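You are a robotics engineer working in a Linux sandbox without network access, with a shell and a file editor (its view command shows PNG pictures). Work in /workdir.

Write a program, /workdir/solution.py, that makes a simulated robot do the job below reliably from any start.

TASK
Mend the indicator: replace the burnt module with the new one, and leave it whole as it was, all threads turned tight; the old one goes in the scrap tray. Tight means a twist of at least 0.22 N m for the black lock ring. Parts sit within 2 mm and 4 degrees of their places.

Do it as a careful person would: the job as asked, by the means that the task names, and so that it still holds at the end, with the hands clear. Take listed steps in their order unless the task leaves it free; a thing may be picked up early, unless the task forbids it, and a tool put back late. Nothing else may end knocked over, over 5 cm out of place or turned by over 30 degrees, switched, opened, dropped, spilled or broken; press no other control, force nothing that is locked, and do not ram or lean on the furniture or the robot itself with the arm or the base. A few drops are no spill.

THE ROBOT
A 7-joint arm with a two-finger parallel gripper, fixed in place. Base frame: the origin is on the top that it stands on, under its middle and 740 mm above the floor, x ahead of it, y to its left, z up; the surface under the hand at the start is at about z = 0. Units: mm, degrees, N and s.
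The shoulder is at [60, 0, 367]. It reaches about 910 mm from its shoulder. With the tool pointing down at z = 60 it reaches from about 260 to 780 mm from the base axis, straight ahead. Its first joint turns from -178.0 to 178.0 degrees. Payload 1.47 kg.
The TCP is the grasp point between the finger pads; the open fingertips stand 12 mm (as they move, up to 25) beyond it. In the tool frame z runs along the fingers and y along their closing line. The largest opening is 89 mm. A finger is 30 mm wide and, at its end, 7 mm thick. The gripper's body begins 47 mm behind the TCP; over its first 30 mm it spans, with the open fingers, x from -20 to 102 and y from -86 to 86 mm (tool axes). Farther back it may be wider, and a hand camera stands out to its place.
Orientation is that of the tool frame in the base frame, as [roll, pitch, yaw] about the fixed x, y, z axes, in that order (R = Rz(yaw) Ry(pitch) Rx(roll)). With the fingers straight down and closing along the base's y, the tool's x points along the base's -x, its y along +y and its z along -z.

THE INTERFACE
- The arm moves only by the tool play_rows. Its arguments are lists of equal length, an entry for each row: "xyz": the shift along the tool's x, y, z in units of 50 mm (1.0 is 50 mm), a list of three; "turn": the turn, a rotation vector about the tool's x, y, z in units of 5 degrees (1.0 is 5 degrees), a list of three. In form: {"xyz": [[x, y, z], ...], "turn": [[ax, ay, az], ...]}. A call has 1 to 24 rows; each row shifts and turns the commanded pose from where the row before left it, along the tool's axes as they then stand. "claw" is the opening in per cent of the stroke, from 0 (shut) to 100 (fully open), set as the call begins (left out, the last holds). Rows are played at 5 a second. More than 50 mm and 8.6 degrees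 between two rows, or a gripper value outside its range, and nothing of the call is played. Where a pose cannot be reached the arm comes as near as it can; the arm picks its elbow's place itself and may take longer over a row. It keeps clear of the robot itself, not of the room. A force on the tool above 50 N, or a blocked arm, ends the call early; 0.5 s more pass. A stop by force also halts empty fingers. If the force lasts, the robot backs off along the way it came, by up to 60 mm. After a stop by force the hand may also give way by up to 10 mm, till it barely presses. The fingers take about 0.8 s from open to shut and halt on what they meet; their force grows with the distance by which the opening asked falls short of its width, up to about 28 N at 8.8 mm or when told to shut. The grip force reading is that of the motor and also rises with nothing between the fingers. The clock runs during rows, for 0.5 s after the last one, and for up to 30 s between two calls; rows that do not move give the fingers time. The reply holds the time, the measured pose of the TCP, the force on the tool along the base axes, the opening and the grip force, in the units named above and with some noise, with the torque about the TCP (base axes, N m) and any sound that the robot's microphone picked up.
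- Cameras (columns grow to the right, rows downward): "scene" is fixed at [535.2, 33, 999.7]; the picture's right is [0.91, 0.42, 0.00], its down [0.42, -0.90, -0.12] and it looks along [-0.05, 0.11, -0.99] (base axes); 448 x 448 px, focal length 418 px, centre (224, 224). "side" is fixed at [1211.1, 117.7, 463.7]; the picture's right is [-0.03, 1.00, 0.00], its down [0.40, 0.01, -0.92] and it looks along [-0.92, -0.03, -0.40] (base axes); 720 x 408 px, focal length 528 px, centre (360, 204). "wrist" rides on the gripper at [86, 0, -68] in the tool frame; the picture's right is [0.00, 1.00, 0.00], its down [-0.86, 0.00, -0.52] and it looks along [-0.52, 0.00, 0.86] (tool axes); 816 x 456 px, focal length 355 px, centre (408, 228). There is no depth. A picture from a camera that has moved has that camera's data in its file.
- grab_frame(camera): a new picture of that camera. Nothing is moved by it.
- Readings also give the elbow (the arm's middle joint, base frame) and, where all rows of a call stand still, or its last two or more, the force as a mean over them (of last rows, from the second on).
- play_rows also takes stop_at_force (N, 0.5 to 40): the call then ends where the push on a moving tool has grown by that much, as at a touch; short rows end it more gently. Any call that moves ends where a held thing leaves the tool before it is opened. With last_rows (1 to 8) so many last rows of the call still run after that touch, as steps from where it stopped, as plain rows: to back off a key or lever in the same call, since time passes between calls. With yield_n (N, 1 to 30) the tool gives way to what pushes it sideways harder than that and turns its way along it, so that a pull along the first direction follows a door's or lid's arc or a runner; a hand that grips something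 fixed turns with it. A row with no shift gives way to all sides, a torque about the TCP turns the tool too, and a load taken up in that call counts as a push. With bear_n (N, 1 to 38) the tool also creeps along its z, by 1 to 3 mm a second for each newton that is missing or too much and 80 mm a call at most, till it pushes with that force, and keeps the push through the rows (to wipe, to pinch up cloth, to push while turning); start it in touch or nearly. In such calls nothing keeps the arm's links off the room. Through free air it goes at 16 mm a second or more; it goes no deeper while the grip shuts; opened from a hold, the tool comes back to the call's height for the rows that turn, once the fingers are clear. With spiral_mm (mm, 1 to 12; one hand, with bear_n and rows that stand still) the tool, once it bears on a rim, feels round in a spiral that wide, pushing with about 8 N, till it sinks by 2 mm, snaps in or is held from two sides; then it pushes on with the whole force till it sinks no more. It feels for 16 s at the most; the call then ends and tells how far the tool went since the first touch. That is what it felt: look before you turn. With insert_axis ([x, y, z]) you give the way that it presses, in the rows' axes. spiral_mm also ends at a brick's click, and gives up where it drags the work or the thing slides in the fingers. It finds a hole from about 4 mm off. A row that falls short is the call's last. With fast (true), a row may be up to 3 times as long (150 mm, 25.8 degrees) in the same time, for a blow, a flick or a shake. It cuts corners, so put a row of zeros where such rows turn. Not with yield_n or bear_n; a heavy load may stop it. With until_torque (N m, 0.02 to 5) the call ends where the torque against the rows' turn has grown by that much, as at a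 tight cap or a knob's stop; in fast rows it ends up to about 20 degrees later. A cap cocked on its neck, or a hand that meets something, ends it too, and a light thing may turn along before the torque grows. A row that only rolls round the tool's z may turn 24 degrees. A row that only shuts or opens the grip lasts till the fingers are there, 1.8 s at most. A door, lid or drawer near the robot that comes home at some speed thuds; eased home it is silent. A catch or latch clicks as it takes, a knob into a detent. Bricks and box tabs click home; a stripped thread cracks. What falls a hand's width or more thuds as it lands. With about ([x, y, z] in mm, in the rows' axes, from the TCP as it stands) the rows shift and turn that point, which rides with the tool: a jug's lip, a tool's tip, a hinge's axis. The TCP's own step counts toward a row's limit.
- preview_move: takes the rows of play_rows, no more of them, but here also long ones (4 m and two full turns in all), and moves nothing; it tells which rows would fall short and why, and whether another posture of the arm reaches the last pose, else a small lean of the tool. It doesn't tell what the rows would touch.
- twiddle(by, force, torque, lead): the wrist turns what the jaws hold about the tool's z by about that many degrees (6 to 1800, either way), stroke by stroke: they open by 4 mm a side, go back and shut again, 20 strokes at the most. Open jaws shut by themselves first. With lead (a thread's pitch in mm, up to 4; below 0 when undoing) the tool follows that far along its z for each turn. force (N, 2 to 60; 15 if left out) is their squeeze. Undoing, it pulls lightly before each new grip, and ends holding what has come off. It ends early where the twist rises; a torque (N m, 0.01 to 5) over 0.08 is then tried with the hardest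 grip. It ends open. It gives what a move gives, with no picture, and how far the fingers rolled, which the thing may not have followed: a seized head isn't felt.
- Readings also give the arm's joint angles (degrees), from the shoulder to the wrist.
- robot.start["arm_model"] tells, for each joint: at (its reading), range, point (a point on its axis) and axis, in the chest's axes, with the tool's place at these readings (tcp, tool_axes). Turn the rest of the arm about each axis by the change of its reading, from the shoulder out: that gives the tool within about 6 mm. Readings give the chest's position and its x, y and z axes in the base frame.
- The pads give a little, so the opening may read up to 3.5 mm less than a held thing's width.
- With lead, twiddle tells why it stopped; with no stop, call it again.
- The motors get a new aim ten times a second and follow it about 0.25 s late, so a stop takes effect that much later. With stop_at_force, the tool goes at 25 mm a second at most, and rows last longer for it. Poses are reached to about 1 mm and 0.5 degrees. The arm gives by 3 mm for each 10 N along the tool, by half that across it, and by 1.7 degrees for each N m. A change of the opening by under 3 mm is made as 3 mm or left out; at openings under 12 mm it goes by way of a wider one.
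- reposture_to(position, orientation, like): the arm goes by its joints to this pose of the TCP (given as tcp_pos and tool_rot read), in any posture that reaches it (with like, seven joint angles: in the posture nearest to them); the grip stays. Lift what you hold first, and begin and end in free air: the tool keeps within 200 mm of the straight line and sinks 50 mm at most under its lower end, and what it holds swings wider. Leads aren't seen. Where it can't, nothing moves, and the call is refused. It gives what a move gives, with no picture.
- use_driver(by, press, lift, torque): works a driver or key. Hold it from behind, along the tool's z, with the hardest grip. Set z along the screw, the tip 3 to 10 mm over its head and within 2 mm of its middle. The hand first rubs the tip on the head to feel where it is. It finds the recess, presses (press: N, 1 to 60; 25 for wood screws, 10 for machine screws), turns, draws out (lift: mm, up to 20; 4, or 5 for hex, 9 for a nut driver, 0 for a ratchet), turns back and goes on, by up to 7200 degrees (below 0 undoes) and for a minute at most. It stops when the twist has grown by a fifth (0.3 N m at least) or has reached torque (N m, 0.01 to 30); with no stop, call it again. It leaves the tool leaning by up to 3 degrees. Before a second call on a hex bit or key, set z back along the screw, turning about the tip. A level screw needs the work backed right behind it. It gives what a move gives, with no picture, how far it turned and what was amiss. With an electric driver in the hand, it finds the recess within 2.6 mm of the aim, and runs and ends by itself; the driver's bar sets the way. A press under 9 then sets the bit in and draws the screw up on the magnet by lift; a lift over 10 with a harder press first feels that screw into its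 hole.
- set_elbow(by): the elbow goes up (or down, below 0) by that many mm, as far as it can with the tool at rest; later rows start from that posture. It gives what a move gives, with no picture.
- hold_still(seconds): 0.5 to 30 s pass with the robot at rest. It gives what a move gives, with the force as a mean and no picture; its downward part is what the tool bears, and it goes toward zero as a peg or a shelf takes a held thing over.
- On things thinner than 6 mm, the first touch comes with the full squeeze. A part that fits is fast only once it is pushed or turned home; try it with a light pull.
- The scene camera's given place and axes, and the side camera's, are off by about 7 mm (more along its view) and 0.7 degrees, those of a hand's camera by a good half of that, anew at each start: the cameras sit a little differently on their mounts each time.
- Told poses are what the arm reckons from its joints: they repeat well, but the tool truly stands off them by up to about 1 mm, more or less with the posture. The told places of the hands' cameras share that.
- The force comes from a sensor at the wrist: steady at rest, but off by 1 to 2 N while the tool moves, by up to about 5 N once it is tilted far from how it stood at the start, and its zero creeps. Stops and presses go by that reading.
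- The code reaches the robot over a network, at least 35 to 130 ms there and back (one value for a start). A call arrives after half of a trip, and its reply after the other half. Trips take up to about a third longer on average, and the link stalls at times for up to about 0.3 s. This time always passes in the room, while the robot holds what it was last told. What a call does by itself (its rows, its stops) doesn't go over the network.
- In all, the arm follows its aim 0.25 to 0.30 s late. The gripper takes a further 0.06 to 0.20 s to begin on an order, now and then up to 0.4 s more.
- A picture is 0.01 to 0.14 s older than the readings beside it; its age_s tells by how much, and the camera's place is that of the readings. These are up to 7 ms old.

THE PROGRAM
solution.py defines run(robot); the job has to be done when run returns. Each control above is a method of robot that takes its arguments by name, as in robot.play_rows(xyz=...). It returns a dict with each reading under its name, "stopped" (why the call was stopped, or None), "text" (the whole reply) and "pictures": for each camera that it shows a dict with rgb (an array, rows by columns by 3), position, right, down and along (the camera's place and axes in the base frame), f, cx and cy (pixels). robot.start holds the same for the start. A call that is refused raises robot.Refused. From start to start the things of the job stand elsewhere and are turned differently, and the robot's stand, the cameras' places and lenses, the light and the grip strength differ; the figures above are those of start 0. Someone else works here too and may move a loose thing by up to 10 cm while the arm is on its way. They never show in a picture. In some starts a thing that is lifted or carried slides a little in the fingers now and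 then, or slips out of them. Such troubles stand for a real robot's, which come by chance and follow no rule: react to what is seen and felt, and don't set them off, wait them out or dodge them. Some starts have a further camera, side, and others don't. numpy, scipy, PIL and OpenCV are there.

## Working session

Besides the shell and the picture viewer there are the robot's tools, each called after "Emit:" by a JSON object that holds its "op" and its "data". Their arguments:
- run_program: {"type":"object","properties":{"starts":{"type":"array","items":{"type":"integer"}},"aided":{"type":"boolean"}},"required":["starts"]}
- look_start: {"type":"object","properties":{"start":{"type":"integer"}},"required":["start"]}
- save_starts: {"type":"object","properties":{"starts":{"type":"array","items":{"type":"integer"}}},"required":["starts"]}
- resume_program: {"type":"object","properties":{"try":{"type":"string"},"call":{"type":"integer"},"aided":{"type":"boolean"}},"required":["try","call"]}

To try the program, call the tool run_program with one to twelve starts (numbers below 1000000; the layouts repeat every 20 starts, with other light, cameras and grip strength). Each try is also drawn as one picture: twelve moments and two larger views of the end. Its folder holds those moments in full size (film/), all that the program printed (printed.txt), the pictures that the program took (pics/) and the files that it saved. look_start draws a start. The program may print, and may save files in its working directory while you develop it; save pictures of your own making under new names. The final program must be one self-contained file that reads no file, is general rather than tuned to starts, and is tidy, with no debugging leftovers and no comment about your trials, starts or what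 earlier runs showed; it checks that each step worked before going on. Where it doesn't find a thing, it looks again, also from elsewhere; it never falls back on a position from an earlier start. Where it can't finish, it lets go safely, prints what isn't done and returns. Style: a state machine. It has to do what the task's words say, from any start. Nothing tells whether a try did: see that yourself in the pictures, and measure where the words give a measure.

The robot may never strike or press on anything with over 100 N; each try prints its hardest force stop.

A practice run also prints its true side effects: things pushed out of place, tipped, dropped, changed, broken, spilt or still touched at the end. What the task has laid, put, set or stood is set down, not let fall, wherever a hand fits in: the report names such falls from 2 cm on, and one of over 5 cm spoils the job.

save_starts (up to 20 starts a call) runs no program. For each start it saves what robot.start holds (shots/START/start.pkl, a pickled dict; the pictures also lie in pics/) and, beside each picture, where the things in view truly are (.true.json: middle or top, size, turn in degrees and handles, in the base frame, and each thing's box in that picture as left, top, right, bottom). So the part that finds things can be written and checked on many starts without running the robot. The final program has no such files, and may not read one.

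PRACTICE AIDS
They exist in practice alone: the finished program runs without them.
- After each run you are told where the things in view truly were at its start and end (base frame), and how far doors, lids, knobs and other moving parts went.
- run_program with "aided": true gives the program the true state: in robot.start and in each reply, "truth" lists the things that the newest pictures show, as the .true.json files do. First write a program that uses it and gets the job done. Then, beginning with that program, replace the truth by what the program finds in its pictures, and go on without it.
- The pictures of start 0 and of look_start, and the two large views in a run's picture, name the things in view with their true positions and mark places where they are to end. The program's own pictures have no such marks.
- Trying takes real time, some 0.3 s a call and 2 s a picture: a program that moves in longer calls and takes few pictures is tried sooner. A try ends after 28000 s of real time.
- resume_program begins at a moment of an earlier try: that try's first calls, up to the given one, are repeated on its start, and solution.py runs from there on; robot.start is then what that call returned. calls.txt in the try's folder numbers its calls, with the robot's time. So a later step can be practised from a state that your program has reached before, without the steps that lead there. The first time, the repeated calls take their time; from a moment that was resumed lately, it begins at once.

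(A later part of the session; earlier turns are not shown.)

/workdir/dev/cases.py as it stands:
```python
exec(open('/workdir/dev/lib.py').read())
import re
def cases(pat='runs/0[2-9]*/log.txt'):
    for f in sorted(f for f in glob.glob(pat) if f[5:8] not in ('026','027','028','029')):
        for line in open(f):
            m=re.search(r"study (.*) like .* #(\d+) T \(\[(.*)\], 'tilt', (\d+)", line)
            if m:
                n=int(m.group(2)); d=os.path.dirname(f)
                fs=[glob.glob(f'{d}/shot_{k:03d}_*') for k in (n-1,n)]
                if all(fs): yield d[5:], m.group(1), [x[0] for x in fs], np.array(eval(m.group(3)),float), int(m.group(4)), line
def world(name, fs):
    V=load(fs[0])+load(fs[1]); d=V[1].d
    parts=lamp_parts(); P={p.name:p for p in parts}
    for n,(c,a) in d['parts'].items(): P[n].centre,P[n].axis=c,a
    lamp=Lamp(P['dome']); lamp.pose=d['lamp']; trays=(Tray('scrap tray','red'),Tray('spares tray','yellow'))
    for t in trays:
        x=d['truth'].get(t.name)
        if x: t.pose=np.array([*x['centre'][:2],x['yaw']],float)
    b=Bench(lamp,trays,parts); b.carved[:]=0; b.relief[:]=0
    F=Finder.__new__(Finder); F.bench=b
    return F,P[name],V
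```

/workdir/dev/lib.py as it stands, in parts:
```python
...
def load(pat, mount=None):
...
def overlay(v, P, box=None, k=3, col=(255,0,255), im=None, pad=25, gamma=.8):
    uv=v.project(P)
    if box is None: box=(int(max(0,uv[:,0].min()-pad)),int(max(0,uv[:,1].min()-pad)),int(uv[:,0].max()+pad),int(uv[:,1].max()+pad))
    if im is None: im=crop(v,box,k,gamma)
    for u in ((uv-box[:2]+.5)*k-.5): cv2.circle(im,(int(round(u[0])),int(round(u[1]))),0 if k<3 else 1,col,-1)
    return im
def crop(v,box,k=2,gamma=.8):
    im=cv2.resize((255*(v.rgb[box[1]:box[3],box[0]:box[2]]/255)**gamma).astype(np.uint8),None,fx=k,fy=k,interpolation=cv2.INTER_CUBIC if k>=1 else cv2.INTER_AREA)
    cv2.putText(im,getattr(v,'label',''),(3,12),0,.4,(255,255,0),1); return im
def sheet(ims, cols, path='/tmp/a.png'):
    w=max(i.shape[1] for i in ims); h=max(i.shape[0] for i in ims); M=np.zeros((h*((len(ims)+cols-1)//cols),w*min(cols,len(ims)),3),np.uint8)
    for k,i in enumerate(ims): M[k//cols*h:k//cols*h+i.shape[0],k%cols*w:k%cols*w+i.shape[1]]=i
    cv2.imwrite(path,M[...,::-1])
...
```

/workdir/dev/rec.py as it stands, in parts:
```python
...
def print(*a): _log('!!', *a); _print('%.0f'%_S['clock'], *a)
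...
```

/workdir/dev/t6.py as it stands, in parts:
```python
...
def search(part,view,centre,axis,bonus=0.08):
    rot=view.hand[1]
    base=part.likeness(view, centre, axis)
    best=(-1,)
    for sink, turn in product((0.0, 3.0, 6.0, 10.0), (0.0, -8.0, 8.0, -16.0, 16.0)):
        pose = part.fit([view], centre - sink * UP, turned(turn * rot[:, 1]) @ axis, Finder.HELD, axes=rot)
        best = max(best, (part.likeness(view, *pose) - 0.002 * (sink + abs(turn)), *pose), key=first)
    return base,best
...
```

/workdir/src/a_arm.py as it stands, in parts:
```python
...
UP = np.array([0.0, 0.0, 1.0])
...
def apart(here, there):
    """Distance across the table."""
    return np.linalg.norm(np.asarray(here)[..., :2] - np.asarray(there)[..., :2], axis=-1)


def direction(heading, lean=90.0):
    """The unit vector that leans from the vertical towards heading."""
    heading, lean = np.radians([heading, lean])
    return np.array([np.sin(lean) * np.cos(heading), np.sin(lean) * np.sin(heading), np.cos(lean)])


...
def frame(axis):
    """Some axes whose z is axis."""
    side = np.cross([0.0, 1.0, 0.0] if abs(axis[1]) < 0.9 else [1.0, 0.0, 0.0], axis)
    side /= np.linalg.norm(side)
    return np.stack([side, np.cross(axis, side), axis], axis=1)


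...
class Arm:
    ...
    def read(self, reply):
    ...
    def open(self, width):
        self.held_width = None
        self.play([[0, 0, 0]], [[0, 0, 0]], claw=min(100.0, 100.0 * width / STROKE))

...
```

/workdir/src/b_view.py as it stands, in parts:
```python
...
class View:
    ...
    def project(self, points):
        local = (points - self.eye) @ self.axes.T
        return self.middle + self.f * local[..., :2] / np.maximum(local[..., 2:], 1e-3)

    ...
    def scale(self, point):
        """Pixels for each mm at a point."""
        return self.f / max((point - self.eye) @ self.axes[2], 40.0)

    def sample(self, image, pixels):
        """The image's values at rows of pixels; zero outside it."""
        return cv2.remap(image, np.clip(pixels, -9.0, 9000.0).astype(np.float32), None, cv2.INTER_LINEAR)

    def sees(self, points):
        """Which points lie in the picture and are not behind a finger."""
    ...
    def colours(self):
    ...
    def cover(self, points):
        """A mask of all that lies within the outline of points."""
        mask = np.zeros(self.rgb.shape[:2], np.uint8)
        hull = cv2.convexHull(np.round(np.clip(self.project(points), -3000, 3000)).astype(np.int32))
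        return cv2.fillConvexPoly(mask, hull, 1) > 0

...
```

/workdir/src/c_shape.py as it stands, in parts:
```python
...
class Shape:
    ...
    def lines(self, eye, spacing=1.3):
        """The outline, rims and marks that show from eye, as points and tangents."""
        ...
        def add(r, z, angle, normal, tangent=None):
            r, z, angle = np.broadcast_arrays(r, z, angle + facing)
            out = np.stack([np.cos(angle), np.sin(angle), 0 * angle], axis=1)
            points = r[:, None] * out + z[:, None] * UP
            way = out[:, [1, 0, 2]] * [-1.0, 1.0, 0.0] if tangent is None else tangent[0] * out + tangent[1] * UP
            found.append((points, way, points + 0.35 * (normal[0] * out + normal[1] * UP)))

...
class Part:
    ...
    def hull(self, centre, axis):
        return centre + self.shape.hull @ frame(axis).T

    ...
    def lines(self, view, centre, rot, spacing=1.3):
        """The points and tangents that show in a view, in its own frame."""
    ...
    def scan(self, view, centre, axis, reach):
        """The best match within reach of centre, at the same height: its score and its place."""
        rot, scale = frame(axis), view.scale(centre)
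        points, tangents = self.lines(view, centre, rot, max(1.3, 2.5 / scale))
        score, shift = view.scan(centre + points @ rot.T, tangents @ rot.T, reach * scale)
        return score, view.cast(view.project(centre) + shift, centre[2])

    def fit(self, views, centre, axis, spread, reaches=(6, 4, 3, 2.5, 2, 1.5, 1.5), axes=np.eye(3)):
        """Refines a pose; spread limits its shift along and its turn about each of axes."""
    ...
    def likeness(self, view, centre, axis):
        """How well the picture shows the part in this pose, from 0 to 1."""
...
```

```bash
cd /workdir; python3 - <<'E'
import json,glob,collections
c=collections.defaultdict(list)
for f in glob.glob('shots/*/pics/*scene*.true.json')+glob.glob('shots/*/*scene*.true.json'):
    d=json.load(open(f))
    for t in (d if isinstance(d,list) else d.get('things',[])):
        c[t['name']].append(t.get('size'))
for k,v in c.items(): print(k,len(v),v[0])
E
for s in 243 247 249 241; do echo == $s; grep -E "study (lock ring|diffuser)" runs/035_start$s/log.txt | cut -c1-200 | sed 's/-> \[[^]]*\]//' | awk 'NR<=30' ; done | cut -c1-170
```

```text
new module 20 [22.0, 22.0, 14.0]
amber dome 20 [49.0, 49.0, 43.0]
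black lock ring 20 [58.0, 58.0, 16.0]
scrap 20 [104.0, 94.0]
spares tray 10 [110.0, 100.0, 20.0]
leaflet 10 [420.0, 193.0, 265.0]
scrap tray 12 [110.0, 100.0, 20.0]
== 243
 153.8   study lock ring like 0.05/0.36 n44 raw [456.58  58.23  13.46] tilt 167.3  #12 T ([444.0, 58.0, 8.0], 'tilt', 180, 'yaw', -150.0)
 184.9   study lock ring like 0.80/0.80 n30 raw [443.25  57.31   7.72] tilt 180.0  #14 T ([444.0, 58.0, 8.0], 'tilt', 180, 'yaw', -150.0)
 449.5   study diffuser like 0.89/0.89 n4 raw [500.88 -59.55   8.06] tilt 0.0  #44 T ([501.0, -59.0, 8.0], 'tilt', 0, 'yaw', -136.0)
 481.1   study diffuser like 0.08/0.35 n44 raw [540.5   72.65  50.56] tilt 2.2  #47 T ([647.0, 13.0, 8.0], 'tilt', 180, 'yaw', -48.0)
 502.2   study diffuser like 0.88/0.88 n30 raw [646.68  13.14   7.85] tilt 180.0  #49 T ([647.0, 13.0, 8.0], 'tilt', 180, 'yaw', -48.0)
 526.4   study diffuser like 0.88/0.88 n30 raw [647.18  13.5    8.77] tilt 180.0  #53 T ([647.0, 13.0, 8.0], 'tilt', 180, 'yaw', -48.0)
 573.2   study diffuser like 0.00/0.92 n30 raw [590.69 -51.48   8.16] tilt 180.0  #57 T ([591.0, -51.0, 8.0], 'tilt', 180, 'yaw', -63.0)
 625.3   study diffuser like 0.00/0.92 n30 raw [586.74 -53.18   8.52] tilt 180.0  #61 T ([587.0, -53.0, 8.0], 'tilt', 180, 'yaw', -68.0)
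 677.5   study diffuser like 0.00/0.93 n30 raw [588.17 -50.78   8.41] tilt 180.0  #65 T ([588.0, -51.0, 8.0], 'tilt', 180, 'yaw', -107.0)
 708.8   study diffuser like 0.00/0.85 n44 raw [578.38  -2.2    8.36] tilt 180.0  #68 T ([579.0, -2.0, 8.0], 'tilt', 180, 'yaw', -107.0)
 772.4   study diffuser like 0.36/0.83 n30 raw [439.38 183.6    8.14] tilt 180.0  #72 T ([440.0, 184.0, 8.0], 'tilt', 180, 'yaw', 50.0)
 824.7   study diffuser like 0.16/0.79 n30 raw [437.39 191.09  18.12] tilt 90.1  #76 T ([438.0, 191.0, 18.0], 'tilt', 90, 'yaw', -93.0)
 872.1   study diffuser like 0.62/0.87 n4 raw [434.33 189.05   8.14] tilt 0.0  #80 T ([434.0, 189.0, 8.0], 'tilt', 0, 'yaw', -148.0)
 906.6   study diffuser like 0.70/0.70 n4 raw [549.9   70.4   69.56] tilt 0.7  #84 T ([550.0, 70.0, 70.0], 'tilt', 0, 'yaw', -137.0)
 974.4   study lock ring like 0.78/0.78 n30 raw [443.29  57.77   7.75] tilt 180.0  #92 T ([444.0, 58.0, 8.0], 'tilt', 180, 'yaw', -150.0)
1007.7   study lock ring like 0.00/0.54 n44 raw [547.7   67.1   33.99] tilt 71.2  #95 T ([556.0, 193.0, 8.0], 'tilt', 0, 'yaw', -112.0)
1034.9   study lock ring like 0.18/0.60 n44 raw [548.97  70.24  47.97] tilt 8.5  #97 T ([556.0, 193.0, 8.0], 'tilt', 0, 'yaw', -112.0)
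1075.5   study lock ring like 0.59/0.60 n44 raw [549.    70.2   48.41] tilt 8.0  #99 T ([556.0, 193.0, 8.0], 'tilt', 0, 'yaw', -112.0)
1098.1   study lock ring like 0.59/0.60 n44 raw [546.65  68.88  32.71] tilt 167.3  #101 T ([556.0, 193.0, 8.0], 'tilt', 0, 'yaw', -112.0)
1136.9   study lock ring like 0.59/0.60 n44 raw [545.61  76.22  25.52] tilt 162.2  #103 T ([556.0, 193.0, 8.0], 'tilt', 0, 'yaw', -112.0)
1161.5   study lock ring like 0.60/0.60 n44 raw [549.03  70.15  48.35] tilt 7.9  #105 T ([556.0, 193.0, 8.0], 'tilt', 0, 'yaw', -112.0)
1202.5   study lock ring like 0.58/0.58 n44 raw [548.83  70.17  48.42] tilt 7.5  #107 T ([556.0, 193.0, 8.0], 'tilt', 0, 'yaw', -112.0)
1225.0   study lock ring like 0.52/0.57 n44 raw [542.45  67.66  22.54] tilt 26.3  #109 T ([556.0, 193.0, 8.0], 'tilt', 0, 'yaw', -112.0)
1271.5   study lock ring like 0.47/0.58 n44 raw [541.99  69.17  26.47] tilt 161.2  #111 T ([556.0, 193.0, 8.0], 'tilt', 0, 'yaw', -112.0)
1296.8   study lock ring like 0.47/0.60 n44 raw [542.89  68.13  20.36] tilt 152.1  #113 T ([556.0, 193.0, 8.0], 'tilt', 0, 'yaw', -112.0)
1322.7   study lock ring like 0.51/0.59 n44 raw [541.71  69.34  25.19] tilt 160.6  #115 T ([556.0, 193.0, 8.0], 'tilt', 0, 'yaw', -112.0)
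1349.5   study lock ring like 0.47/0.61 n44 raw [542.18  68.02  19.03] tilt 154.0  #117 T ([556.0, 193.0, 8.0], 'tilt', 0, 'yaw', -112.0)
1378.6   study lock ring like 0.53/0.54 n44 raw [540.97  68.43  19.29] tilt 156.4  #119 T ([556.0, 193.0, 8.0], 'tilt', 0, 'yaw', -112.0)
1405.8   study lock ring like 0.59/0.59 n44 raw [541.27  68.21  21.23] tilt 156.9  #121 T ([556.0, 193.0, 8.0], 'tilt', 0, 'yaw', -112.0)
1433.1   study lock ring like 0.54/0.59 n44 raw [542.22  69.3   25.68] tilt 161.3  #123 T ([556.0, 193.0, 8.0], 'tilt', 0, 'yaw', -112.0)
== 247
 385.8   study diffuser like 0.89/0.89 n4 raw [610.01 240.56   7.61] tilt 0.0  #40 T ([610.0, 240.0, 8.0], 'tilt', 0, 'yaw', 166.0)
 422.4   study diffuser like 0.85/0.85 n4 raw [500.19 119.75  69.77] tilt 0.4  #44 T ([500.0, 119.0, 70.0], 'tilt', 0, 'yaw', -180.0)
 505.6   study diffuser like 0.85/0.85 n4 raw [500.2  119.96  69.67] tilt 0.3  #54 T ([500.0, 119.0, 70.0], 'tilt', 0, 'yaw', -180.0)
 620.0   study lock ring like 0.73/0.73 n4 raw [499.24 249.61   8.11] tilt 0.0  #66 T ([500.0, 249.0, 8.0], 'tilt', 0, 'yaw', -6.0)
 648.4   study lock ring like 0.00/0.46 n44 raw [500.94 119.97  56.73] tilt 174.4  #69 T ([440.0, 223.0, 8.0], 'tilt', 180, 'yaw', 84.0)
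 667.7   study lock ring like 0.32/0.61 n44 raw [491.36 115.89  20.03] tilt 26.8  #71 T ([440.0, 223.0, 8.0], 'tilt', 180, 'yaw', 84.0)
 691.0   study lock ring like 0.57/0.61 n44 raw [491.14 114.99  19.63] tilt 25.8  #73 T ([440.0, 223.0, 8.0], 'tilt', 180, 'yaw', 84.0)
 716.7   study lock ring like 0.59/0.59 n44 raw [490.94 115.52  19.68] tilt 25.4  #75 T ([440.0, 223.0, 8.0], 'tilt', 180, 'yaw', 84.0)
 743.5   study lock ring like 0.56/0.57 n44 raw [490.73 115.53  19.39] tilt 26.1  #77 T ([440.0, 223.0, 8.0], 'tilt', 180, 'yaw', 84.0)
 767.9   study lock ring like 0.55/0.56 n44 raw [490.42 114.81  23.25] tilt 30.1  #79 T ([440.0, 223.0, 8.0], 'tilt', 180, 'yaw', 84.0)
 794.5   study lock ring like 0.39/0.59 n44 raw [492.53 115.77  22.72] tilt 28.6  #81 T ([440.0, 223.0, 8.0], 'tilt', 180, 'yaw', 84.0)
 817.1   study lock ring like 0.58/0.58 n44 raw [491.71 115.51  21.97] tilt 27.1  #83 T ([440.0, 223.0, 8.0], 'tilt', 180, 'yaw', 84.0)
 842.2   study lock ring like 0.61/0.61 n44 raw [491.78 115.5   21.2 ] tilt 25.2  #85 T ([440.0, 223.0, 8.0], 'tilt', 180, 'yaw', 84.0)
 866.7   study lock ring like 0.60/0.60 n44 raw [491.67 115.7   21.34] tilt 25.2  #87 T ([440.0, 223.0, 8.0], 'tilt', 180, 'yaw', 84.0)
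 892.6   study lock ring like 0.58/0.59 n44 raw [491.65 115.76  21.1 ] tilt 24.7  #89 T ([440.0, 223.0, 8.0], 'tilt', 180, 'yaw', 84.0)
 918.5   study lock ring like 0.58/0.59 n44 raw [490.3  114.26  22.16] tilt 29.6  #91 T ([440.0, 223.0, 8.0], 'tilt', 180, 'yaw', 84.0)
 946.5   study lock ring like 0.48/0.56 n44 raw [492.95 115.6   24.86] tilt 47.8  #93 T ([440.0, 223.0, 8.0], 'tilt', 180, 'yaw', 84.0)
 970.4   study lock ring like 0.56/0.56 n44 raw [492.61 115.76  25.15] tilt 47.8  #95 T ([440.0, 223.0, 8.0], 'tilt', 180, 'yaw', 84.0)
1022.5   study lock ring like 0.55/0.61 n44 raw [490.31 116.09  18.61] tilt 23.1  #97 T ([440.0, 223.0, 8.0], 'tilt', 180, 'yaw', 84.0)
1048.3   study lock ring like 0.58/0.58 n44 raw [490.64 115.45  19.35] tilt 25.5  #99 T ([440.0, 223.0, 8.0], 'tilt', 180, 'yaw', 84.0)
1075.0   study lock ring like 0.63/0.63 n44 raw [490.57 115.51  19.01] tilt 24.4  #101 T ([440.0, 223.0, 8.0], 'tilt', 180, 'yaw', 84.0)
1101.3   study lock ring like 0.58/0.58 n44 raw [490.14 115.52  19.23] tilt 26.0  #103 T ([440.0, 223.0, 8.0], 'tilt', 180, 'yaw', 84.0)
1125.8   study lock ring like 0.60/0.60 n44 raw [490.44 115.52  19.15] tilt 26.0  #105 T ([440.0, 223.0, 8.0], 'tilt', 180, 'yaw', 84.0)
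1151.0   study lock ring like 0.58/0.58 n44 raw [490.65 114.56  23.16] tilt 29.9  #107 T ([440.0, 223.0, 8.0], 'tilt', 180, 'yaw', 84.0)
1179.7   study lock ring like 0.40/0.56 n44 raw [493.01 117.31  26.57] tilt 159.8  #109 T ([440.0, 223.0, 8.0], 'tilt', 180, 'yaw', 84.0)
1204.5   study lock ring like 0.57/0.59 n44 raw [490.92 115.53  19.27] tilt 24.8  #111 T ([440.0, 223.0, 8.0], 'tilt', 180, 'yaw', 84.0)
1231.1   study lock ring like 0.59/0.59 n44 raw [491.31 115.17  19.71] tilt 25.6  #113 T ([440.0, 223.0, 8.0], 'tilt', 180, 'yaw', 84.0)
1259.6   study lock ring like 0.61/0.61 n44 raw [491.14 115.19  19.51] tilt 25.5  #115 T ([440.0, 223.0, 8.0], 'tilt', 180, 'yaw', 84.0)
1286.3   study lock ring like 0.60/0.60 n44 raw [490.77 115.45  19.53] tilt 25.4  #117 T ([440.0, 223.0, 8.0], 'tilt', 180, 'yaw', 84.0)
1313.4   study lock ring like 0.58/0.58 n44 raw [491.32 115.18  20.29] tilt 26.3  #119 T ([440.0, 223.0, 8.0], 'tilt', 180, 'yaw', 84.0)
== 249
 381.8   study diffuser like 0.87/0.87 n4 raw [290.27 330.88   8.  ] tilt 0.0  #40 T ([291.0, 330.0, 8.0], 'tilt', 0, 'yaw', -131.0)
 408.2   study diffuser like 0.06/0.50 n44 raw [278.64 451.04  58.09] tilt 0.9  #43 T ([354.0, 445.0, 8.0], 'tilt', 180, 'yaw', -45.0)
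 423.9   study diffuser like 0.40/0.49 n44 raw [278.78 450.45  57.38] tilt 1.6  #45 T ([354.0, 445.0, 8.0], 'tilt', 180, 'yaw', -45.0)
 469.6   study diffuser like 0.22/0.27 n30 raw [289.91 324.71   9.57] tilt 0.0  #50 T ([354.0, 445.0, 8.0], 'tilt', 180, 'yaw', -45.0)
 493.9   study diffuser like 0.85/0.85 n44 raw [353.7  446.19   8.25] tilt 180.0  #53 T ([354.0, 445.0, 8.0], 'tilt', 180, 'yaw', -45.0)
 562.6   study diffuser like 0.13/0.74 n30 raw [ 49.3  508.57   7.85] tilt 180.0  #58 T ([50.0, 509.0, 8.0], 'tilt', 180, 'yaw', 28.0)
1110.5   study diffuser like 0.69/0.69 n30 raw [ 49.44 508.94   8.44] tilt 180.0  #110 T ([50.0, 509.0, 8.0], 'tilt', 180, 'yaw', 28.0)
1163.3   study diffuser like 0.04/0.77 n30 raw [ 55.16 508.96  18.4 ] tilt 89.9  #114 T ([56.0, 509.0, 18.0], 'tilt', 90, 'yaw', 1.0)
1217.0   study diffuser like 0.85/0.85 n4 raw [ 50.49 508.92   8.17] tilt 0.0  #118 T ([51.0, 509.0, 8.0], 'tilt', 0, 'yaw', 0.0)
1256.0   study diffuser like 0.71/0.71 n4 raw [279.11 450.71  69.65] tilt 0.5  #122 T ([280.0, 450.0, 70.0], 'tilt', 0, 'yaw', -28.0)
1315.9   study lock ring like 0.71/0.71 n4 raw [150.28 449.89   8.18] tilt 0.0  #130 T ([151.0, 450.0, 8.0], 'tilt', 0, 'yaw', 85.0)
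1348.3   study lock ring like 0.12/0.59 n44 raw [273.38 444.14  44.8 ] tilt 27.8  #133 T ([284.0, 444.0, 73.0], 'tilt', 44, 'yaw', 59.0)
1368.3   study lock ring like 0.52/0.61 n44 raw [276.73 442.71  23.18] tilt 144.4  #135 T ([284.0, 444.0, 73.0], 'tilt', 44, 'yaw', 59.0)
1391.7   study lock ring like 0.62/0.62 n44 raw [275.51 442.44  23.52] tilt 35.6  #137 T ([284.0, 444.0, 73.0], 'tilt', 44, 'yaw', 59.0)
1419.8   study lock ring like 0.60/0.60 n44 raw [275.47 442.49  23.12] tilt 34.9  #139 T ([284.0, 444.0, 73.0], 'tilt', 44, 'yaw', 59.0)
1446.8   study lock ring like 0.63/0.63 n44 raw [275.65 442.54  23.09] tilt 35.4  #141 T ([284.0, 444.0, 73.0], 'tilt', 44, 'yaw', 59.0)
1473.8   study lock ring like 0.62/0.62 n44 raw [275.49 442.64  23.21] tilt 35.7  #143 T ([284.0, 444.0, 73.0], 'tilt', 44, 'yaw', 59.0)
1500.9   study lock ring like 0.63/0.63 n44 raw [275.68 442.67  23.6 ] tilt 35.8  #145 T ([284.0, 444.0, 73.0], 'tilt', 44, 'yaw', 59.0)
1526.8   study lock ring like 0.63/0.63 n44 raw [275.7  442.49  23.45] tilt 35.2  #147 T ([284.0, 444.0, 73.0], 'tilt', 44, 'yaw', 59.0)
1553.8   study lock ring like 0.63/0.63 n44 raw [275.5  442.42  22.99] tilt 34.5  #149 T ([284.0, 444.0, 73.0], 'tilt', 44, 'yaw', 59.0)
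1579.8   study lock ring like 0.63/0.63 n44 raw [275.57 442.42  23.06] tilt 35.2  #151 T ([284.0, 444.0, 73.0], 'tilt', 44, 'yaw', 59.0)
1608.0   study lock ring like 0.63/0.63 n44 raw [275.45 442.53  23.09] tilt 35.3  #153 T ([284.0, 444.0, 73.0], 'tilt', 44, 'yaw', 59.0)
1635.1   study lock ring like 0.64/0.64 n44 raw [275.66 442.52  23.34] tilt 35.6  #155 T ([284.0, 444.0, 73.0], 'tilt', 44, 'yaw', 59.0)
1661.6   study lock ring like 0.62/0.62 n44 raw [275.65 442.55  23.62] tilt 35.3  #157 T ([284.0, 444.0, 73.0], 'tilt', 44, 'yaw', 59.0)
1686.4   study lock ring like 0.63/0.63 n44 raw [275.55 442.65  23.11] tilt 35.3  #159 T ([284.0, 444.0, 73.0], 'tilt', 44, 'yaw', 59.0)
1713.2   study lock ring like 0.63/0.63 n44 raw [275.76 442.58  23.52] tilt 35.4  #161 T ([284.0, 444.0, 73.0], 'tilt', 44, 'yaw', 59.0)
1737.4   study lock ring like 0.62/0.62 n44 raw [275.61 442.64  23.49] tilt 35.5  #163 T ([284.0, 444.0, 73.0], 'tilt', 44, 'yaw', 59.0)
1763.8   study lock ring like 0.61/0.61 n44 raw [275.45 442.46  23.29] tilt 35.3  #165 T ([284.0, 444.0, 73.0], 'tilt', 44, 'yaw', 59.0)
1790.6   study lock ring like 0.62/0.62 n44 raw [275.58 442.66  23.32] tilt 35.1  #167 T ([284.0, 444.0, 73.0], 'tilt', 44, 'yaw', 59.0)
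1816.3   study lock ring like 0.62/0.62 n44 raw [275.61 442.52  23.42] tilt 35.3  #169 T ([284.0, 444.0, 73.0], 'tilt', 44, 'yaw', 59.0)
== 241
 154.3   study lock ring like 0.61/0.61 n30 raw [ 390.25 -499.36    8.  ] tilt 0.0  #14 T ([390.0, -500.0, 8.0], 'tilt', 0, 'yaw', 155.0)
 165.7   study lock ring like 0.49/0.49 n30 raw [ 389.67 -499.69    7.53] tilt 0.0  #16 T ([390.0, -500.0, 8.0], 'tilt', 0, 'yaw', 155.0)
 465.0   study diffuser like 0.89/0.89 n4 raw [ 280.5  -529.26    8.04] tilt 0.0  #53 T ([281.0, -530.0, 8.0], 'tilt', 0, 'yaw', 10.0)
 494.5   study diffuser like 0.01/0.45 n44 raw [ 399.4  -370.06   58.01] tilt 1.8  #56 T ([333.0, -235.0, 8.0], 'tilt', 180, 'yaw', 50.0)
 510.6   study diffuser like 0.45/0.50 n44 raw [ 398.63 -368.82   58.14] tilt 1.7  #58 T ([333.0, -235.0, 8.0], 'tilt', 180, 'yaw', 50.0)
 558.7   study diffuser like 0.37/0.37 n30 raw [ 279.78 -529.86    9.43] tilt 180.0  #63 T ([333.0, -235.0, 8.0], 'tilt', 180, 'yaw', 50.0)
 570.5   study diffuser like 0.35/0.37 n30 raw [ 279.52 -527.34    7.85] tilt 180.0  #65 T ([333.0, -235.0, 8.0], 'tilt', 180, 'yaw', 50.0)
 580.9   study diffuser like 0.34/0.40 n30 raw [ 281.35 -531.17   14.21] tilt 143.4  #67 T ([333.0, -235.0, 8.0], 'tilt', 180, 'yaw', 50.0)
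 591.2   study diffuser like 0.40/0.44 n30 raw [ 281.86 -531.4    16.49] tilt 34.3  #69 T ([333.0, -235.0, 8.0], 'tilt', 180, 'yaw', 50.0)
 635.0   study diffuser like 0.86/0.86 n30 raw [ 332.96 -234.87    8.42] tilt 180.0  #75 T ([333.0, -235.0, 8.0], 'tilt', 180, 'yaw', 50.0)
 767.6   study diffuser like 0.85/0.85 n30 raw [ 332.7  -235.24    8.44] tilt 180.0  #93 T ([333.0, -235.0, 8.0], 'tilt', 180, 'yaw', 50.0)
 786.7   study diffuser like 0.87/0.87 n30 raw [ 332.89 -235.3     8.5 ] tilt 180.0  #95 T ([333.0, -235.0, 8.0], 'tilt', 180, 'yaw', 50.0)
 806.2   study diffuser like 0.86/0.86 n30 raw [ 332.87 -235.42    8.47] tilt 180.0  #97 T ([333.0, -235.0, 8.0], 'tilt', 180, 'yaw', 50.0)
 824.8   study diffuser like 0.85/0.85 n30 raw [ 332.77 -235.7     8.85] tilt 180.0  #99 T ([333.0, -235.0, 8.0], 'tilt', 180, 'yaw', 50.0)
 844.0   study diffuser like 0.85/0.85 n30 raw [ 332.77 -235.17    8.54] tilt 180.0  #101 T ([333.0, -235.0, 8.0], 'tilt', 180, 'yaw', 50.0)
 862.2   study diffuser like 0.86/0.86 n30 raw [ 332.71 -235.43    8.51] tilt 180.0  #103 T ([333.0, -235.0, 8.0], 'tilt', 180, 'yaw', 50.0)
 880.4   study diffuser like 0.86/0.86 n30 raw [ 332.76 -235.13    8.64] tilt 180.0  #105 T ([333.0, -235.0, 8.0], 'tilt', 180, 'yaw', 50.0)
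 899.2   study diffuser like 0.86/0.87 n30 raw [ 332.84 -235.08    8.37] tilt 180.0  #107 T ([333.0, -235.0, 8.0], 'tilt', 180, 'yaw', 50.0)
 917.7   study diffuser like 0.86/0.86 n30 raw [ 332.73 -235.03    8.34] tilt 180.0  #109 T ([333.0, -235.0, 8.0], 'tilt', 180, 'yaw', 50.0)
 936.1   study diffuser like 0.86/0.86 n30 raw [ 332.94 -235.15    8.25] tilt 180.0  #111 T ([333.0, -235.0, 8.0], 'tilt', 180, 'yaw', 50.0)
 955.4   study diffuser like 0.86/0.86 n30 raw [ 332.89 -235.19    8.41] tilt 180.0  #113 T ([333.0, -235.0, 8.0], 'tilt', 180, 'yaw', 50.0)
 974.5   study diffuser like 0.85/0.85 n30 raw [ 332.78 -235.46    8.45] tilt 180.0  #115 T ([333.0, -235.0, 8.0], 'tilt', 180, 'yaw', 50.0)
 993.3   study diffuser like 0.84/0.85 n30 raw [ 332.87 -235.19    8.38] tilt 180.0  #117 T ([333.0, -235.0, 8.0], 'tilt', 180, 'yaw', 50.0)
1012.9   study diffuser like 0.85/0.86 n30 raw [ 332.78 -235.2     8.34] tilt 180.0  #119 T ([333.0, -235.0, 8.0], 'tilt', 180, 'yaw', 50.0)
1031.7   study diffuser like 0.86/0.86 n30 raw [ 332.77 -235.29    8.33] tilt 180.0  #121 T ([333.0, -235.0, 8.0], 'tilt', 180, 'yaw', 50.0)
1050.9   study diffuser like 0.85/0.85 n30 raw [ 332.79 -235.54    8.58] tilt 180.0  #123 T ([333.0, -235.0, 8.0], 'tilt', 180, 'yaw', 50.0)
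1070.3   study diffuser like 0.86/0.86 n30 raw [ 332.77 -235.56    8.53] tilt 180.0  #125 T ([333.0, -235.0, 8.0], 'tilt', 180, 'yaw', 50.0)
1088.9   study diffuser like 0.85/0.85 n30 raw [ 332.78 -235.35    8.49] tilt 180.0  #127 T ([333.0, -235.0, 8.0], 'tilt', 180, 'yaw', 50.0)
1108.1   study diffuser like 0.87/0.87 n30 raw [ 332.82 -235.18    8.33] tilt 180.0  #129 T ([333.0, -235.0, 8.0], 'tilt', 180, 'yaw', 50.0)
1126.9   study diffuser like 0.85/0.85 n30 raw [ 332.84 -235.41    8.71] tilt 180.0  #131 T ([333.0, -235.0, 8.0], 'tilt', 180, 'yaw', 50.0)
```

```bash
cd /workdir; cat > dev/t_scores.py <<'E'
import re,glob,collections,numpy as np,sys
d=collections.defaultdict(list)
for f in sorted(glob.glob(sys.argv[1])):
    for line in open(f):
        m=re.search(r"study (.*) like (\S+)/(\S+) n\d+ raw \[(.*?)\] tilt (\S+) .* #(\d+) T \(\[(.*)\], 'tilt', (\d+)", line)
        if m:
            raw=np.array(m.group(4).split(),float); t=np.array(eval(m.group(7)))
            ok=np.linalg.norm(raw-t)<3
            d[m.group(1),ok,'hi' if raw[2]>30 else 'lo'].append((float(m.group(3)),f[5:-8],m.group(6)))
for k,v in sorted(d.items()):
    v.sort(); s=np.array([x[0] for x in v])
    print(k,len(v),np.percentile(s,[0,5,50,95,100]).round(2), v[:3] if k[1] else v[-2:])
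E
python3 dev/t_scores.py 'runs/03*/log.txt'
cat > /tmp/v.py <<'E'
exec(open('/workdir/dev/lib.py').read())
V=load('runs/035_start241/shot_01[3-6]*')
sheet([crop(v,(0,0,816,456),.6) for v in V],2)
E
python3 /tmp/v.py
```

```text
('burnt module', np.False_, 'hi') 26 [0.2  0.21 0.56 0.75 0.77] [(0.76, '035_start251', '40'), (0.77, '035_start251', '44')]
('burnt module', np.False_, 'lo') 5 [0.19 0.2  0.4  0.54 0.55] [(0.48, '035_start251', '68'), (0.55, '035_start251', '48')]
('burnt module', np.True_, 'lo') 20 [0.79 0.82 0.84 0.88 0.92] [(0.79, '030_start32', '27'), (0.82, '030_start75', '27'), (0.83, '035_start251', '103')]
('diffuser', np.False_, 'hi') 5 [0.35 0.37 0.49 0.5  0.5 ] [(0.5, '035_start241', '58'), (0.5, '035_start249', '43')]
('diffuser', np.False_, 'lo') 22 [0.01 0.28 0.76 0.84 0.84] [(0.84, '030_start33', '90'), (0.84, '030_start33', '98')]
('diffuser', np.True_, 'hi') 30 [0.7  0.72 0.81 0.89 0.9 ] [(0.7, '035_start243', '84'), (0.71, '035_start249', '122'), (0.73, '032_start238', '44')]
('diffuser', np.True_, 'lo') 71 [0.69 0.8  0.86 0.93 0.94] [(0.69, '035_start249', '110'), (0.74, '035_start249', '58'), (0.77, '035_start249', '114')]
('dome', np.False_, 'hi') 4 [0.   0.   0.   0.01 0.01] [(0.0, '035_start251', '15'), (0.01, '035_start240', '65')]
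('dome', np.False_, 'lo') 2 [0.   0.   0.04 0.09 0.09] [(0.0, '032_start221', '46'), (0.09, '032_start228', '71')]
('dome', np.True_, 'hi') 73 [0.92 0.93 0.95 0.96 0.97] [(0.92, '030_start32', '52'), (0.92, '032_start232', '50'), (0.93, '030_start20', '50')]
('dome', np.True_, 'lo') 40 [0.72 0.82 0.95 0.97 0.97] [(0.72, '035_start247', '52'), (0.74, '035_start247', '56'), (0.82, '035_start251', '18')]
('lock ring', np.False_, 'hi') 10 [0.46 0.5  0.6  0.64 0.64] [(0.63, '035_start249', '227'), (0.64, '035_start249', '229')]
('lock ring', np.False_, 'lo') 137 [0.36 0.56 0.61 0.68 0.7 ] [(0.69, '035_start254', '30'), (0.7, '035_start254', '58')]
('lock ring', np.True_, 'hi') 98 [0.64 0.68 0.77 0.83 0.87] [(0.64, '032_start221', '60'), (0.66, '030_start61', '58'), (0.66, '030_start75', '60')]
('lock ring', np.True_, 'lo') 59 [0.49 0.52 0.73 0.8  0.82] [(0.49, '035_start241', '16'), (0.5, '032_start255', '16'), (0.5, '032_start255', '58')]
('new module', np.True_, 'hi') 33 [0.87 0.88 0.92 0.94 0.97] [(0.87, '035_start241', '45'), (0.88, '032_start232', '32'), (0.88, '032_start252', '32')]
('new module', np.True_, 'lo') 33 [0.78 0.79 0.84 0.9  0.91] [(0.78, '030_start106', '28'), (0.78, '035_start249', '28'), (0.8, '030_start68', '28')]
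('reflector', np.False_, 'hi') 23 [0.32 0.37 0.5  0.54 0.56] [(0.54, '035_start249', '92'), (0.56, '035_start249', '90')]
('reflector', np.False_, 'lo') 2 [0.36 0.36 0.38 0.39 0.39] [(0.36, '035_start241', '79'), (0.39, '035_start241', '41')]
('reflector', np.True_, 'hi') 43 [0.67 0.73 0.77 0.81 0.82] [(0.67, '030_start64', '38'), (0.73, '032_start228', '38'), (0.73, '035_start247', '38')]
('reflector', np.True_, 'lo') 41 [0.63 0.72 0.82 0.86 0.86] [(0.63, '035_start257', '23'), (0.63, '035_start257', '25'), (0.72, '032_start232', '34')]
```

View /tmp/a.png

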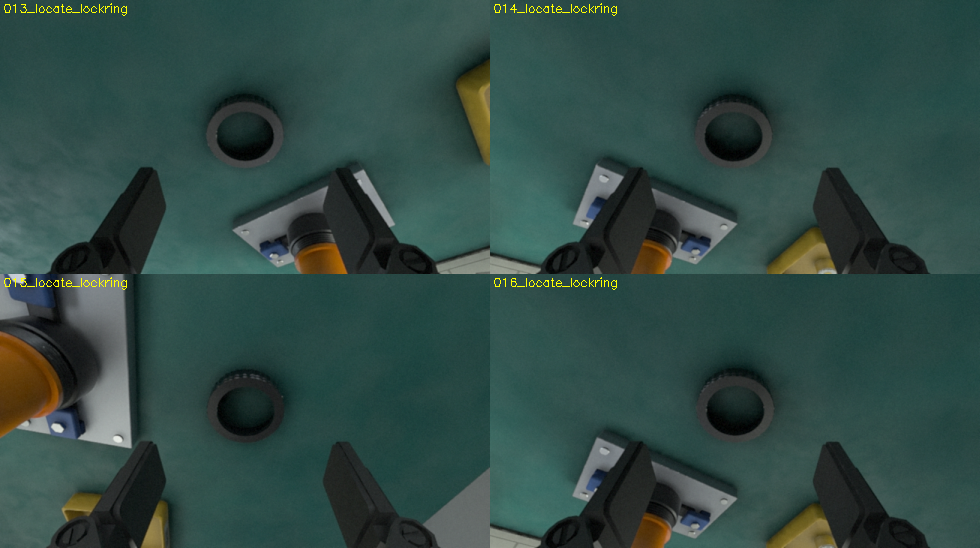

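```bash
cd /workdir; cat > /tmp/v.py <<'E'
exec(open('/workdir/dev/cases.py').read())
rows=[]; ims=[]
for run,name,fs,c,t,line in cases():
    if name!='lock ring' or c[2]>30 or t>5: continue
    F,p,V=world(name,fs)
    if not all(v.sees(c) for v in V) or apart(c,p.centre)>5: continue
    cc,ax=p.fit(V,c,UP,F.UPRIGHT)
    for v in V:
        whole=v.cover(p.hull(cc,ax)); rows.append((p.likeness(v,cc,ax),p.scan(v,cc,ax,0)[0],v.colours['dark'][whole].mean(),v.rgb[whole].mean(),v.scale(cc),run,v.label))
        if rows[-1][0]<0.56:
            P=cc+p.lines(v,cc,frame(ax))[0]@frame(ax).T; uv=v.project(P); box=(int(uv[:,0].min()-8),int(uv[:,1].min()-8),int(uv[:,0].max()+8),int(uv[:,1].max()+8))
            if len(ims)<8: ims+= [crop(v,box,2,.5), overlay(v,P,box,2,gamma=.5)]
rows.sort()
for r in rows[:16]+rows[-3:]: print(np.array(r[:5]),r[5:])
print(len(rows)); sheet(ims,4)
E
python3 /tmp/v.py
```

```text
[ 0.48  0.79  0.15 30.69  2.13] ('032_start255', '016_locate_lockring')
[ 0.49  0.49  0.52 18.05  2.15] ('035_start241', '015_locate_lockring')
[ 0.5   0.5   0.6  22.72  2.16] ('035_start241', '016_locate_lockring')
[ 0.5   0.78  0.16 28.85  2.13] ('032_start255', '058_locate_lockring')
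[ 0.5   0.8   0.16 29.19  2.11] ('032_start255', '056_locate_lockring')
[ 0.5   0.74  0.17 23.25  2.12] ('032_start255', '057_locate_lockring')
[ 0.51  0.75  0.17 23.54  2.11] ('032_start255', '015_locate_lockring')
[ 0.51  0.82  0.16 35.29  2.12] ('032_start255', '014_locate_lockring')
[ 0.53  0.74  0.18 23.03  2.13] ('032_start255', '013_locate_lockring')
[ 0.55  0.74  0.19 21.45  2.13] ('032_start255', '055_locate_lockring')
[ 0.56  0.56  0.58 24.3   2.15] ('035_start241', '014_locate_lockring')
[ 0.61  0.61  0.55 25.85  2.22] ('030_start32', '056_locate_lockring')
[ 0.61  0.61  0.53 31.94  2.22] ('030_start32', '054_locate_lockring')
[ 0.64  0.64  0.48 23.19  2.22] ('030_start32', '053_locate_lockring')
[ 0.65  0.65  0.48 25.04  2.23] ('030_start32', '055_locate_lockring')
[ 0.65  0.65  0.48 26.55  2.14] ('034_start201', '030_locate_lockring')
[ 0.82  0.82  0.4  37.46  2.15] ('030_start106', '055_locate_lockring')
[ 0.82  0.82  0.47 47.95  2.2 ] ('025_start109', '052_locate_lockring')
[ 0.83  0.83  0.52 38.56  2.1 ] ('032_start239', '054_locate_lockring')
136
```

View /tmp/a.png

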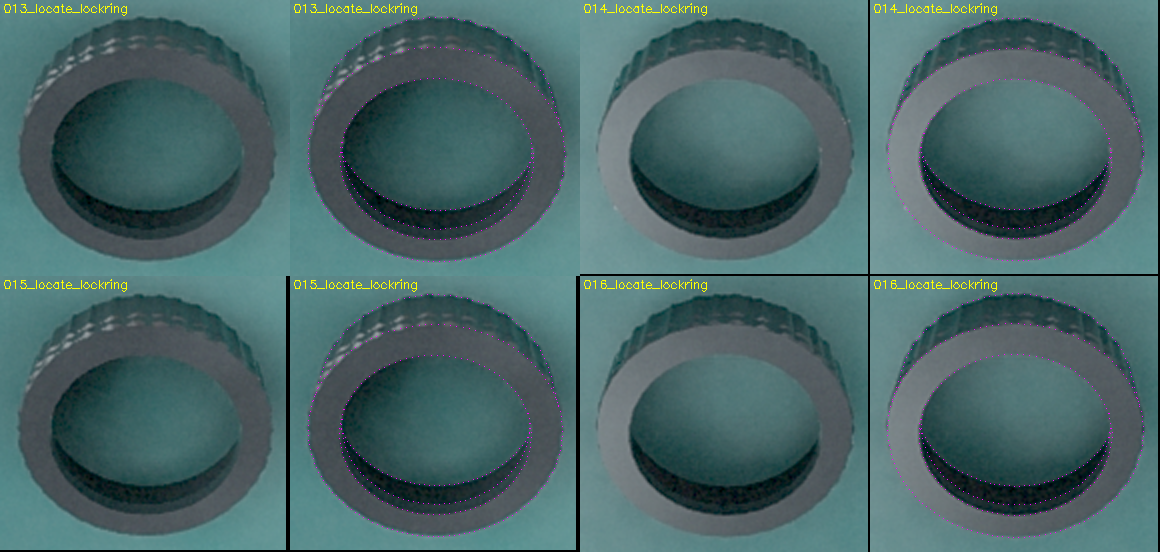

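```bash
cd /workdir; cat > /tmp/v.py <<'E'
exec(open('/workdir/dev/cases.py').read())
seen=set(); rows=[]
for run,name,fs,c,t,line in cases():
    if name!='lock ring' or c[2]>30 or t>5 or run[4:] in seen: continue
    F,p,V=world(name,fs)
    if not all(v.sees(c) for v in V) or apart(c,p.centre)>5: continue
    seen.add(run[4:]); cc,ax=p.fit(V,c,UP,F.UPRIGHT); v=V[1]
    face=cc+np.array([25.2*direction(a)+8*UP for a in range(0,360,6)])
    col=np.median(v.sample(cv2.GaussianBlur(v.rgb,(0,0),.8),v.project(face)[None])[0],axis=0)
    m=v.colours['mat']>0; mat=np.median(v.rgb[m],axis=0)
    noise=(v.tone-cv2.GaussianBlur(v.tone,(0,0),2))[ndimage.binary_erosion(m,iterations=6)].std()
    hsv=lambda x: cv2.cvtColor(np.float32(x)[None,None]/255,cv2.COLOR_RGB2HSV)[0,0]
    whole=v.cover(p.hull(cc,ax))
    rows.append((p.scan(v,cc,ax,0)[0],v.colours['dark'][whole].mean(),mat,hsv(mat),col,hsv(col),noise,run))
for r in sorted(rows,key=lambda r:r[3][1]): print('%.2f %.2f'%r[:2],r[2].astype(int),r[3],r[4].astype(int),r[5],'%.3f'%r[6],r[7][4:])
E
python3 /tmp/v.py
```

```text
0.70 0.51 [47 84 74] [163.78   0.44   0.33] [27 26 24] [40.37  0.09  0.11] 0.032 start75
0.73 0.47 [ 57 102  97] [173.33   0.44   0.4 ] [62 62 61] [71.97  0.03  0.25] 0.057 start41
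0.65 0.50 [41 74 69] [170.91   0.45   0.29] [44 44 43] [85.89  0.02  0.18] 0.048 start108
0.78 0.51 [52 94 83] [164.29   0.45   0.37] [60 57 52] [34.75  0.14  0.24] 0.074 start203
0.72 0.50 [45 82 79] [175.14   0.45   0.32] [39 39 39] [221.09   0.01   0.16] 0.057 start68
0.78 0.48 [45 83 77] [170.53   0.46   0.33] [42 42 41] [42.16  0.03  0.17] 0.070 start240
0.74 0.48 [47 87 78] [166.5    0.46   0.34] [48 47 45] [42.49  0.07  0.19] 0.070 start232
0.71 0.52 [41 76 70] [169.71   0.46   0.3 ] [36 36 35] [46.09  0.04  0.14] 0.030 start117
0.77 0.53 [41 76 68] [166.29   0.46   0.3 ] [38 38 35] [45.58  0.08  0.15] 0.027 start212
0.83 0.52 [ 55 102  91] [165.96   0.46   0.4 ] [48 45 43] [14.48  0.1   0.19] 0.041 start239
0.75 0.51 [38 71 64] [167.27   0.46   0.28] [34 32 31] [23.1   0.07  0.13] 0.039 start252
0.72 0.57 [41 77 73] [173.33   0.47   0.3 ] [44 43 43] [343.11   0.03   0.18] 0.051 start222
0.71 0.46 [42 79 77] [176.76   0.47   0.31] [43 43 44] [218.22   0.04   0.18] 0.033 start61
0.77 0.46 [39 74 70] [173.14   0.47   0.29] [41 42 42] [194.92   0.05   0.17] 0.046 start238
0.72 0.54 [40 76 71] [171.67   0.47   0.3 ] [38 36 36] [356.9    0.06   0.15] 0.047 start228
0.82 0.44 [ 70 133 123] [170.48   0.47   0.52] [62 62 61] [52.34  0.03  0.25] 0.056 start243
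0.81 0.43 [ 61 116 113] [176.73   0.47   0.45] [51 52 54] [224.13   0.06   0.22] 0.051 start107
0.81 0.46 [50 96 85] [165.65   0.48   0.38] [54 54 51] [54.77  0.06  0.21] 0.061 start100
0.82 0.47 [ 63 121 111] [169.66   0.48   0.47] [67 69 67] [127.52   0.03   0.27] 0.070 start109
0.70 0.48 [42 81 77] [173.85   0.48   0.32] [43 42 44] [247.28   0.03   0.17] 0.074 start20
0.72 0.52 [44 85 79] [171.22   0.48   0.33] [47 48 48] [153.46   0.01   0.19] 0.054 start249
0.56 0.58 [30 58 54] [171.43   0.48   0.23] [40 42 43] [195.44   0.05   0.17] 0.056 start241
0.82 0.46 [49 95 90] [173.48   0.48   0.37] [40 40 41] [219.14   0.04   0.16] 0.044 start230
0.72 0.57 [34 66 59] [166.87   0.48   0.26] [26 25 24] [26.64  0.07  0.11] 0.028 start247
0.61 0.53 [41 80 75] [172.31   0.49   0.31] [45 45 45] [266.65   0.01   0.18] 0.057 start32
0.77 0.46 [44 86 81] [172.86   0.49   0.34] [42 44 44] [192.17   0.04   0.17] 0.056 start103
0.82 0.45 [ 54 106 105] [178.85   0.49   0.42] [56 58 61] [223.41   0.08   0.24] 0.055 start102
0.77 0.42 [43 85 84] [178.57   0.49   0.33] [40 43 46] [209.49   0.13   0.18] 0.066 start45
0.75 0.53 [44 87 76] [164.65   0.49   0.34] [45 44 41] [46.88  0.08  0.18] 0.074 start59
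0.79 0.47 [45 89 80] [167.73   0.49   0.35] [46 46 44] [67.25  0.04  0.18] 0.061 start78
0.82 0.46 [49 97 94] [176.25   0.49   0.38] [46 47 49] [212.78   0.06   0.19] 0.061 start224
0.74 0.46 [46 92 87] [173.48   0.5    0.36] [41 42 43] [218.62   0.05   0.17] 0.065 start64
0.81 0.44 [ 50 100  96] [175.2    0.5    0.39] [59 61 62] [194.7    0.06   0.25] 0.048 start62
0.68 0.42 [42 85 83] [177.21   0.51   0.33] [61 64 67] [206.87   0.08   0.26] 0.075 start221
0.67 0.40 [41 84 82] [177.21   0.51   0.33] [36 39 42] [203.47   0.14   0.16] 0.061 start27
0.72 0.42 [37 74 76] [183.08   0.51   0.3 ] [22 23 25] [216.93   0.14   0.1 ] 0.035 start235
0.65 0.51 [35 72 71] [178.38   0.51   0.28] [36 37 39] [216.42   0.08   0.16] 0.042 start201
0.67 0.49 [34 71 68] [175.14   0.52   0.28] [30 31 32] [209.75   0.06   0.13] 0.058 start226
0.72 0.34 [44 91 92] [181.25   0.52   0.36] [41 46 51] [207.67   0.19   0.2 ] 0.078 start110
0.71 0.45 [37 79 76] [175.71   0.53   0.31] [35 35 37] [222.43   0.07   0.15] 0.033 start208
0.82 0.16 [44 96 97] [181.13   0.55   0.38] [37 44 48] [201.42   0.22   0.19] 0.108 start255
0.81 0.41 [36 75 80] [186.82   0.55   0.31] [41 44 52] [223.41   0.21   0.2 ] 0.070 start106
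```

```bash
cd /workdir; cat > /tmp/v.py <<'E'
exec(open('/workdir/dev/lib.py').read())
for run in sorted(glob.glob('runs/032_*'))+['runs/035_start241','runs/030_start106','runs/030_start32']:
    out=[]
    for f in sorted(glob.glob(run+'/shot_*')):
        d=pickle.load(open(f,'rb')); rgb=np.float32(cv2.imdecode(d['png'],1))
        s=cv2.resize(rgb,None,fx=.25,fy=.25,interpolation=cv2.INTER_AREA)
        h,v,b=cv2.split(cv2.cvtColor(s/255,cv2.COLOR_RGB2HSV)); m=(h>145)&(h<203)&(v>.2)&(b>.08)
        a=np.median(s[m],axis=0); m2=m&(v>np.median(v[m])); c=np.median(s[m2],axis=0)
        out.append((m.mean(),a[1],a[0]/a[1],a[2]/a[1],c[0]/c[1],c[2]/c[1]))
    o=np.array(out); print(run[9:], *[np.percentile(o[:,k],[0,50,100]) for k in range(6)])
E
python3 /tmp/v.py
```

```text
start221 [0.46 0.65 0.87] [ 68.62  86.06 106.62] [0.45 0.48 0.53] [0.96 0.98 0.98] [0.41 0.45 0.48] [0.97 0.97 0.98]
start222 [0.45 0.72 0.83] [64.69 77.53 93.56] [0.5  0.52 0.58] [0.93 0.94 0.95] [0.47 0.49 0.53] [0.92 0.94 0.95]
start224 [0.43 0.69 0.89] [ 87.81 100.16 115.69] [0.48 0.5  0.56] [0.97 0.97 0.98] [0.46 0.48 0.53] [0.96 0.97 0.98]
start226 [0.46 0.68 0.86] [64.88 76.88 89.81] [0.45 0.47 0.51] [0.91 0.94 0.95] [0.42 0.44 0.47] [0.91 0.94 0.96]
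start228 [0.31 0.69 0.87] [67.94 80.94 92.44] [0.51 0.53 0.58] [0.91 0.93 0.94] [0.48 0.5  0.54] [0.91 0.93 0.94]
start230 [0.48 0.71 0.89] [ 79.56  93.12 105.94] [0.48 0.5  0.57] [0.94 0.95 0.95] [0.46 0.48 0.52] [0.94 0.95 0.95]
start232 [0.46 0.69 0.89] [75.69 86.41 99.94] [0.5  0.54 0.6 ] [0.87 0.89 0.9 ] [0.47 0.5  0.53] [0.88 0.89 0.9 ]
start235 [0.47 0.73 0.89] [ 74.44  84.16 110.81] [0.5  0.53 0.56] [0.97 1.01 1.02] [0.46 0.49 0.51] [0.97 1.01 1.02]
start238 [0.54 0.72 0.87] [72.5  83.62 94.69] [0.49 0.52 0.56] [0.94 0.95 0.96] [0.47 0.49 0.54] [0.94 0.95 0.95]
start239 [0.45 0.72 0.83] [ 83.88  95.91 113.31] [0.53 0.55 0.64] [0.88 0.9  0.9 ] [0.5  0.52 0.6 ] [0.88 0.9  0.91]
start252 [0.46 0.65 0.82] [63.75 79.44 94.38] [0.52 0.55 0.6 ] [0.88 0.9  0.91] [0.48 0.5  0.54] [0.88 0.9  0.91]
start255 [0.53 0.78 0.96] [ 75.56  91.97 104.69] [0.44 0.46 0.49] [1.   1.   1.01] [0.41 0.43 0.46] [1. 1. 1.]
start241 [0.29 0.58 0.83] [48.5  62.81 75.12] [0.46 0.53 0.56] [0.91 0.92 0.94] [0.42 0.48 0.51] [0.91 0.92 0.93]
start106 [0.55 0.71 0.87] [63.06 81.94 94.75] [0.46 0.49 0.52] [1.04 1.06 1.07] [0.43 0.46 0.48] [1.04 1.06 1.07]
start32 [0.46 0.65 0.89] [65.06 77.97 87.12] [0.49 0.52 0.56] [0.93 0.93 0.94] [0.46 0.48 0.51] [0.93 0.93 0.94]
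```

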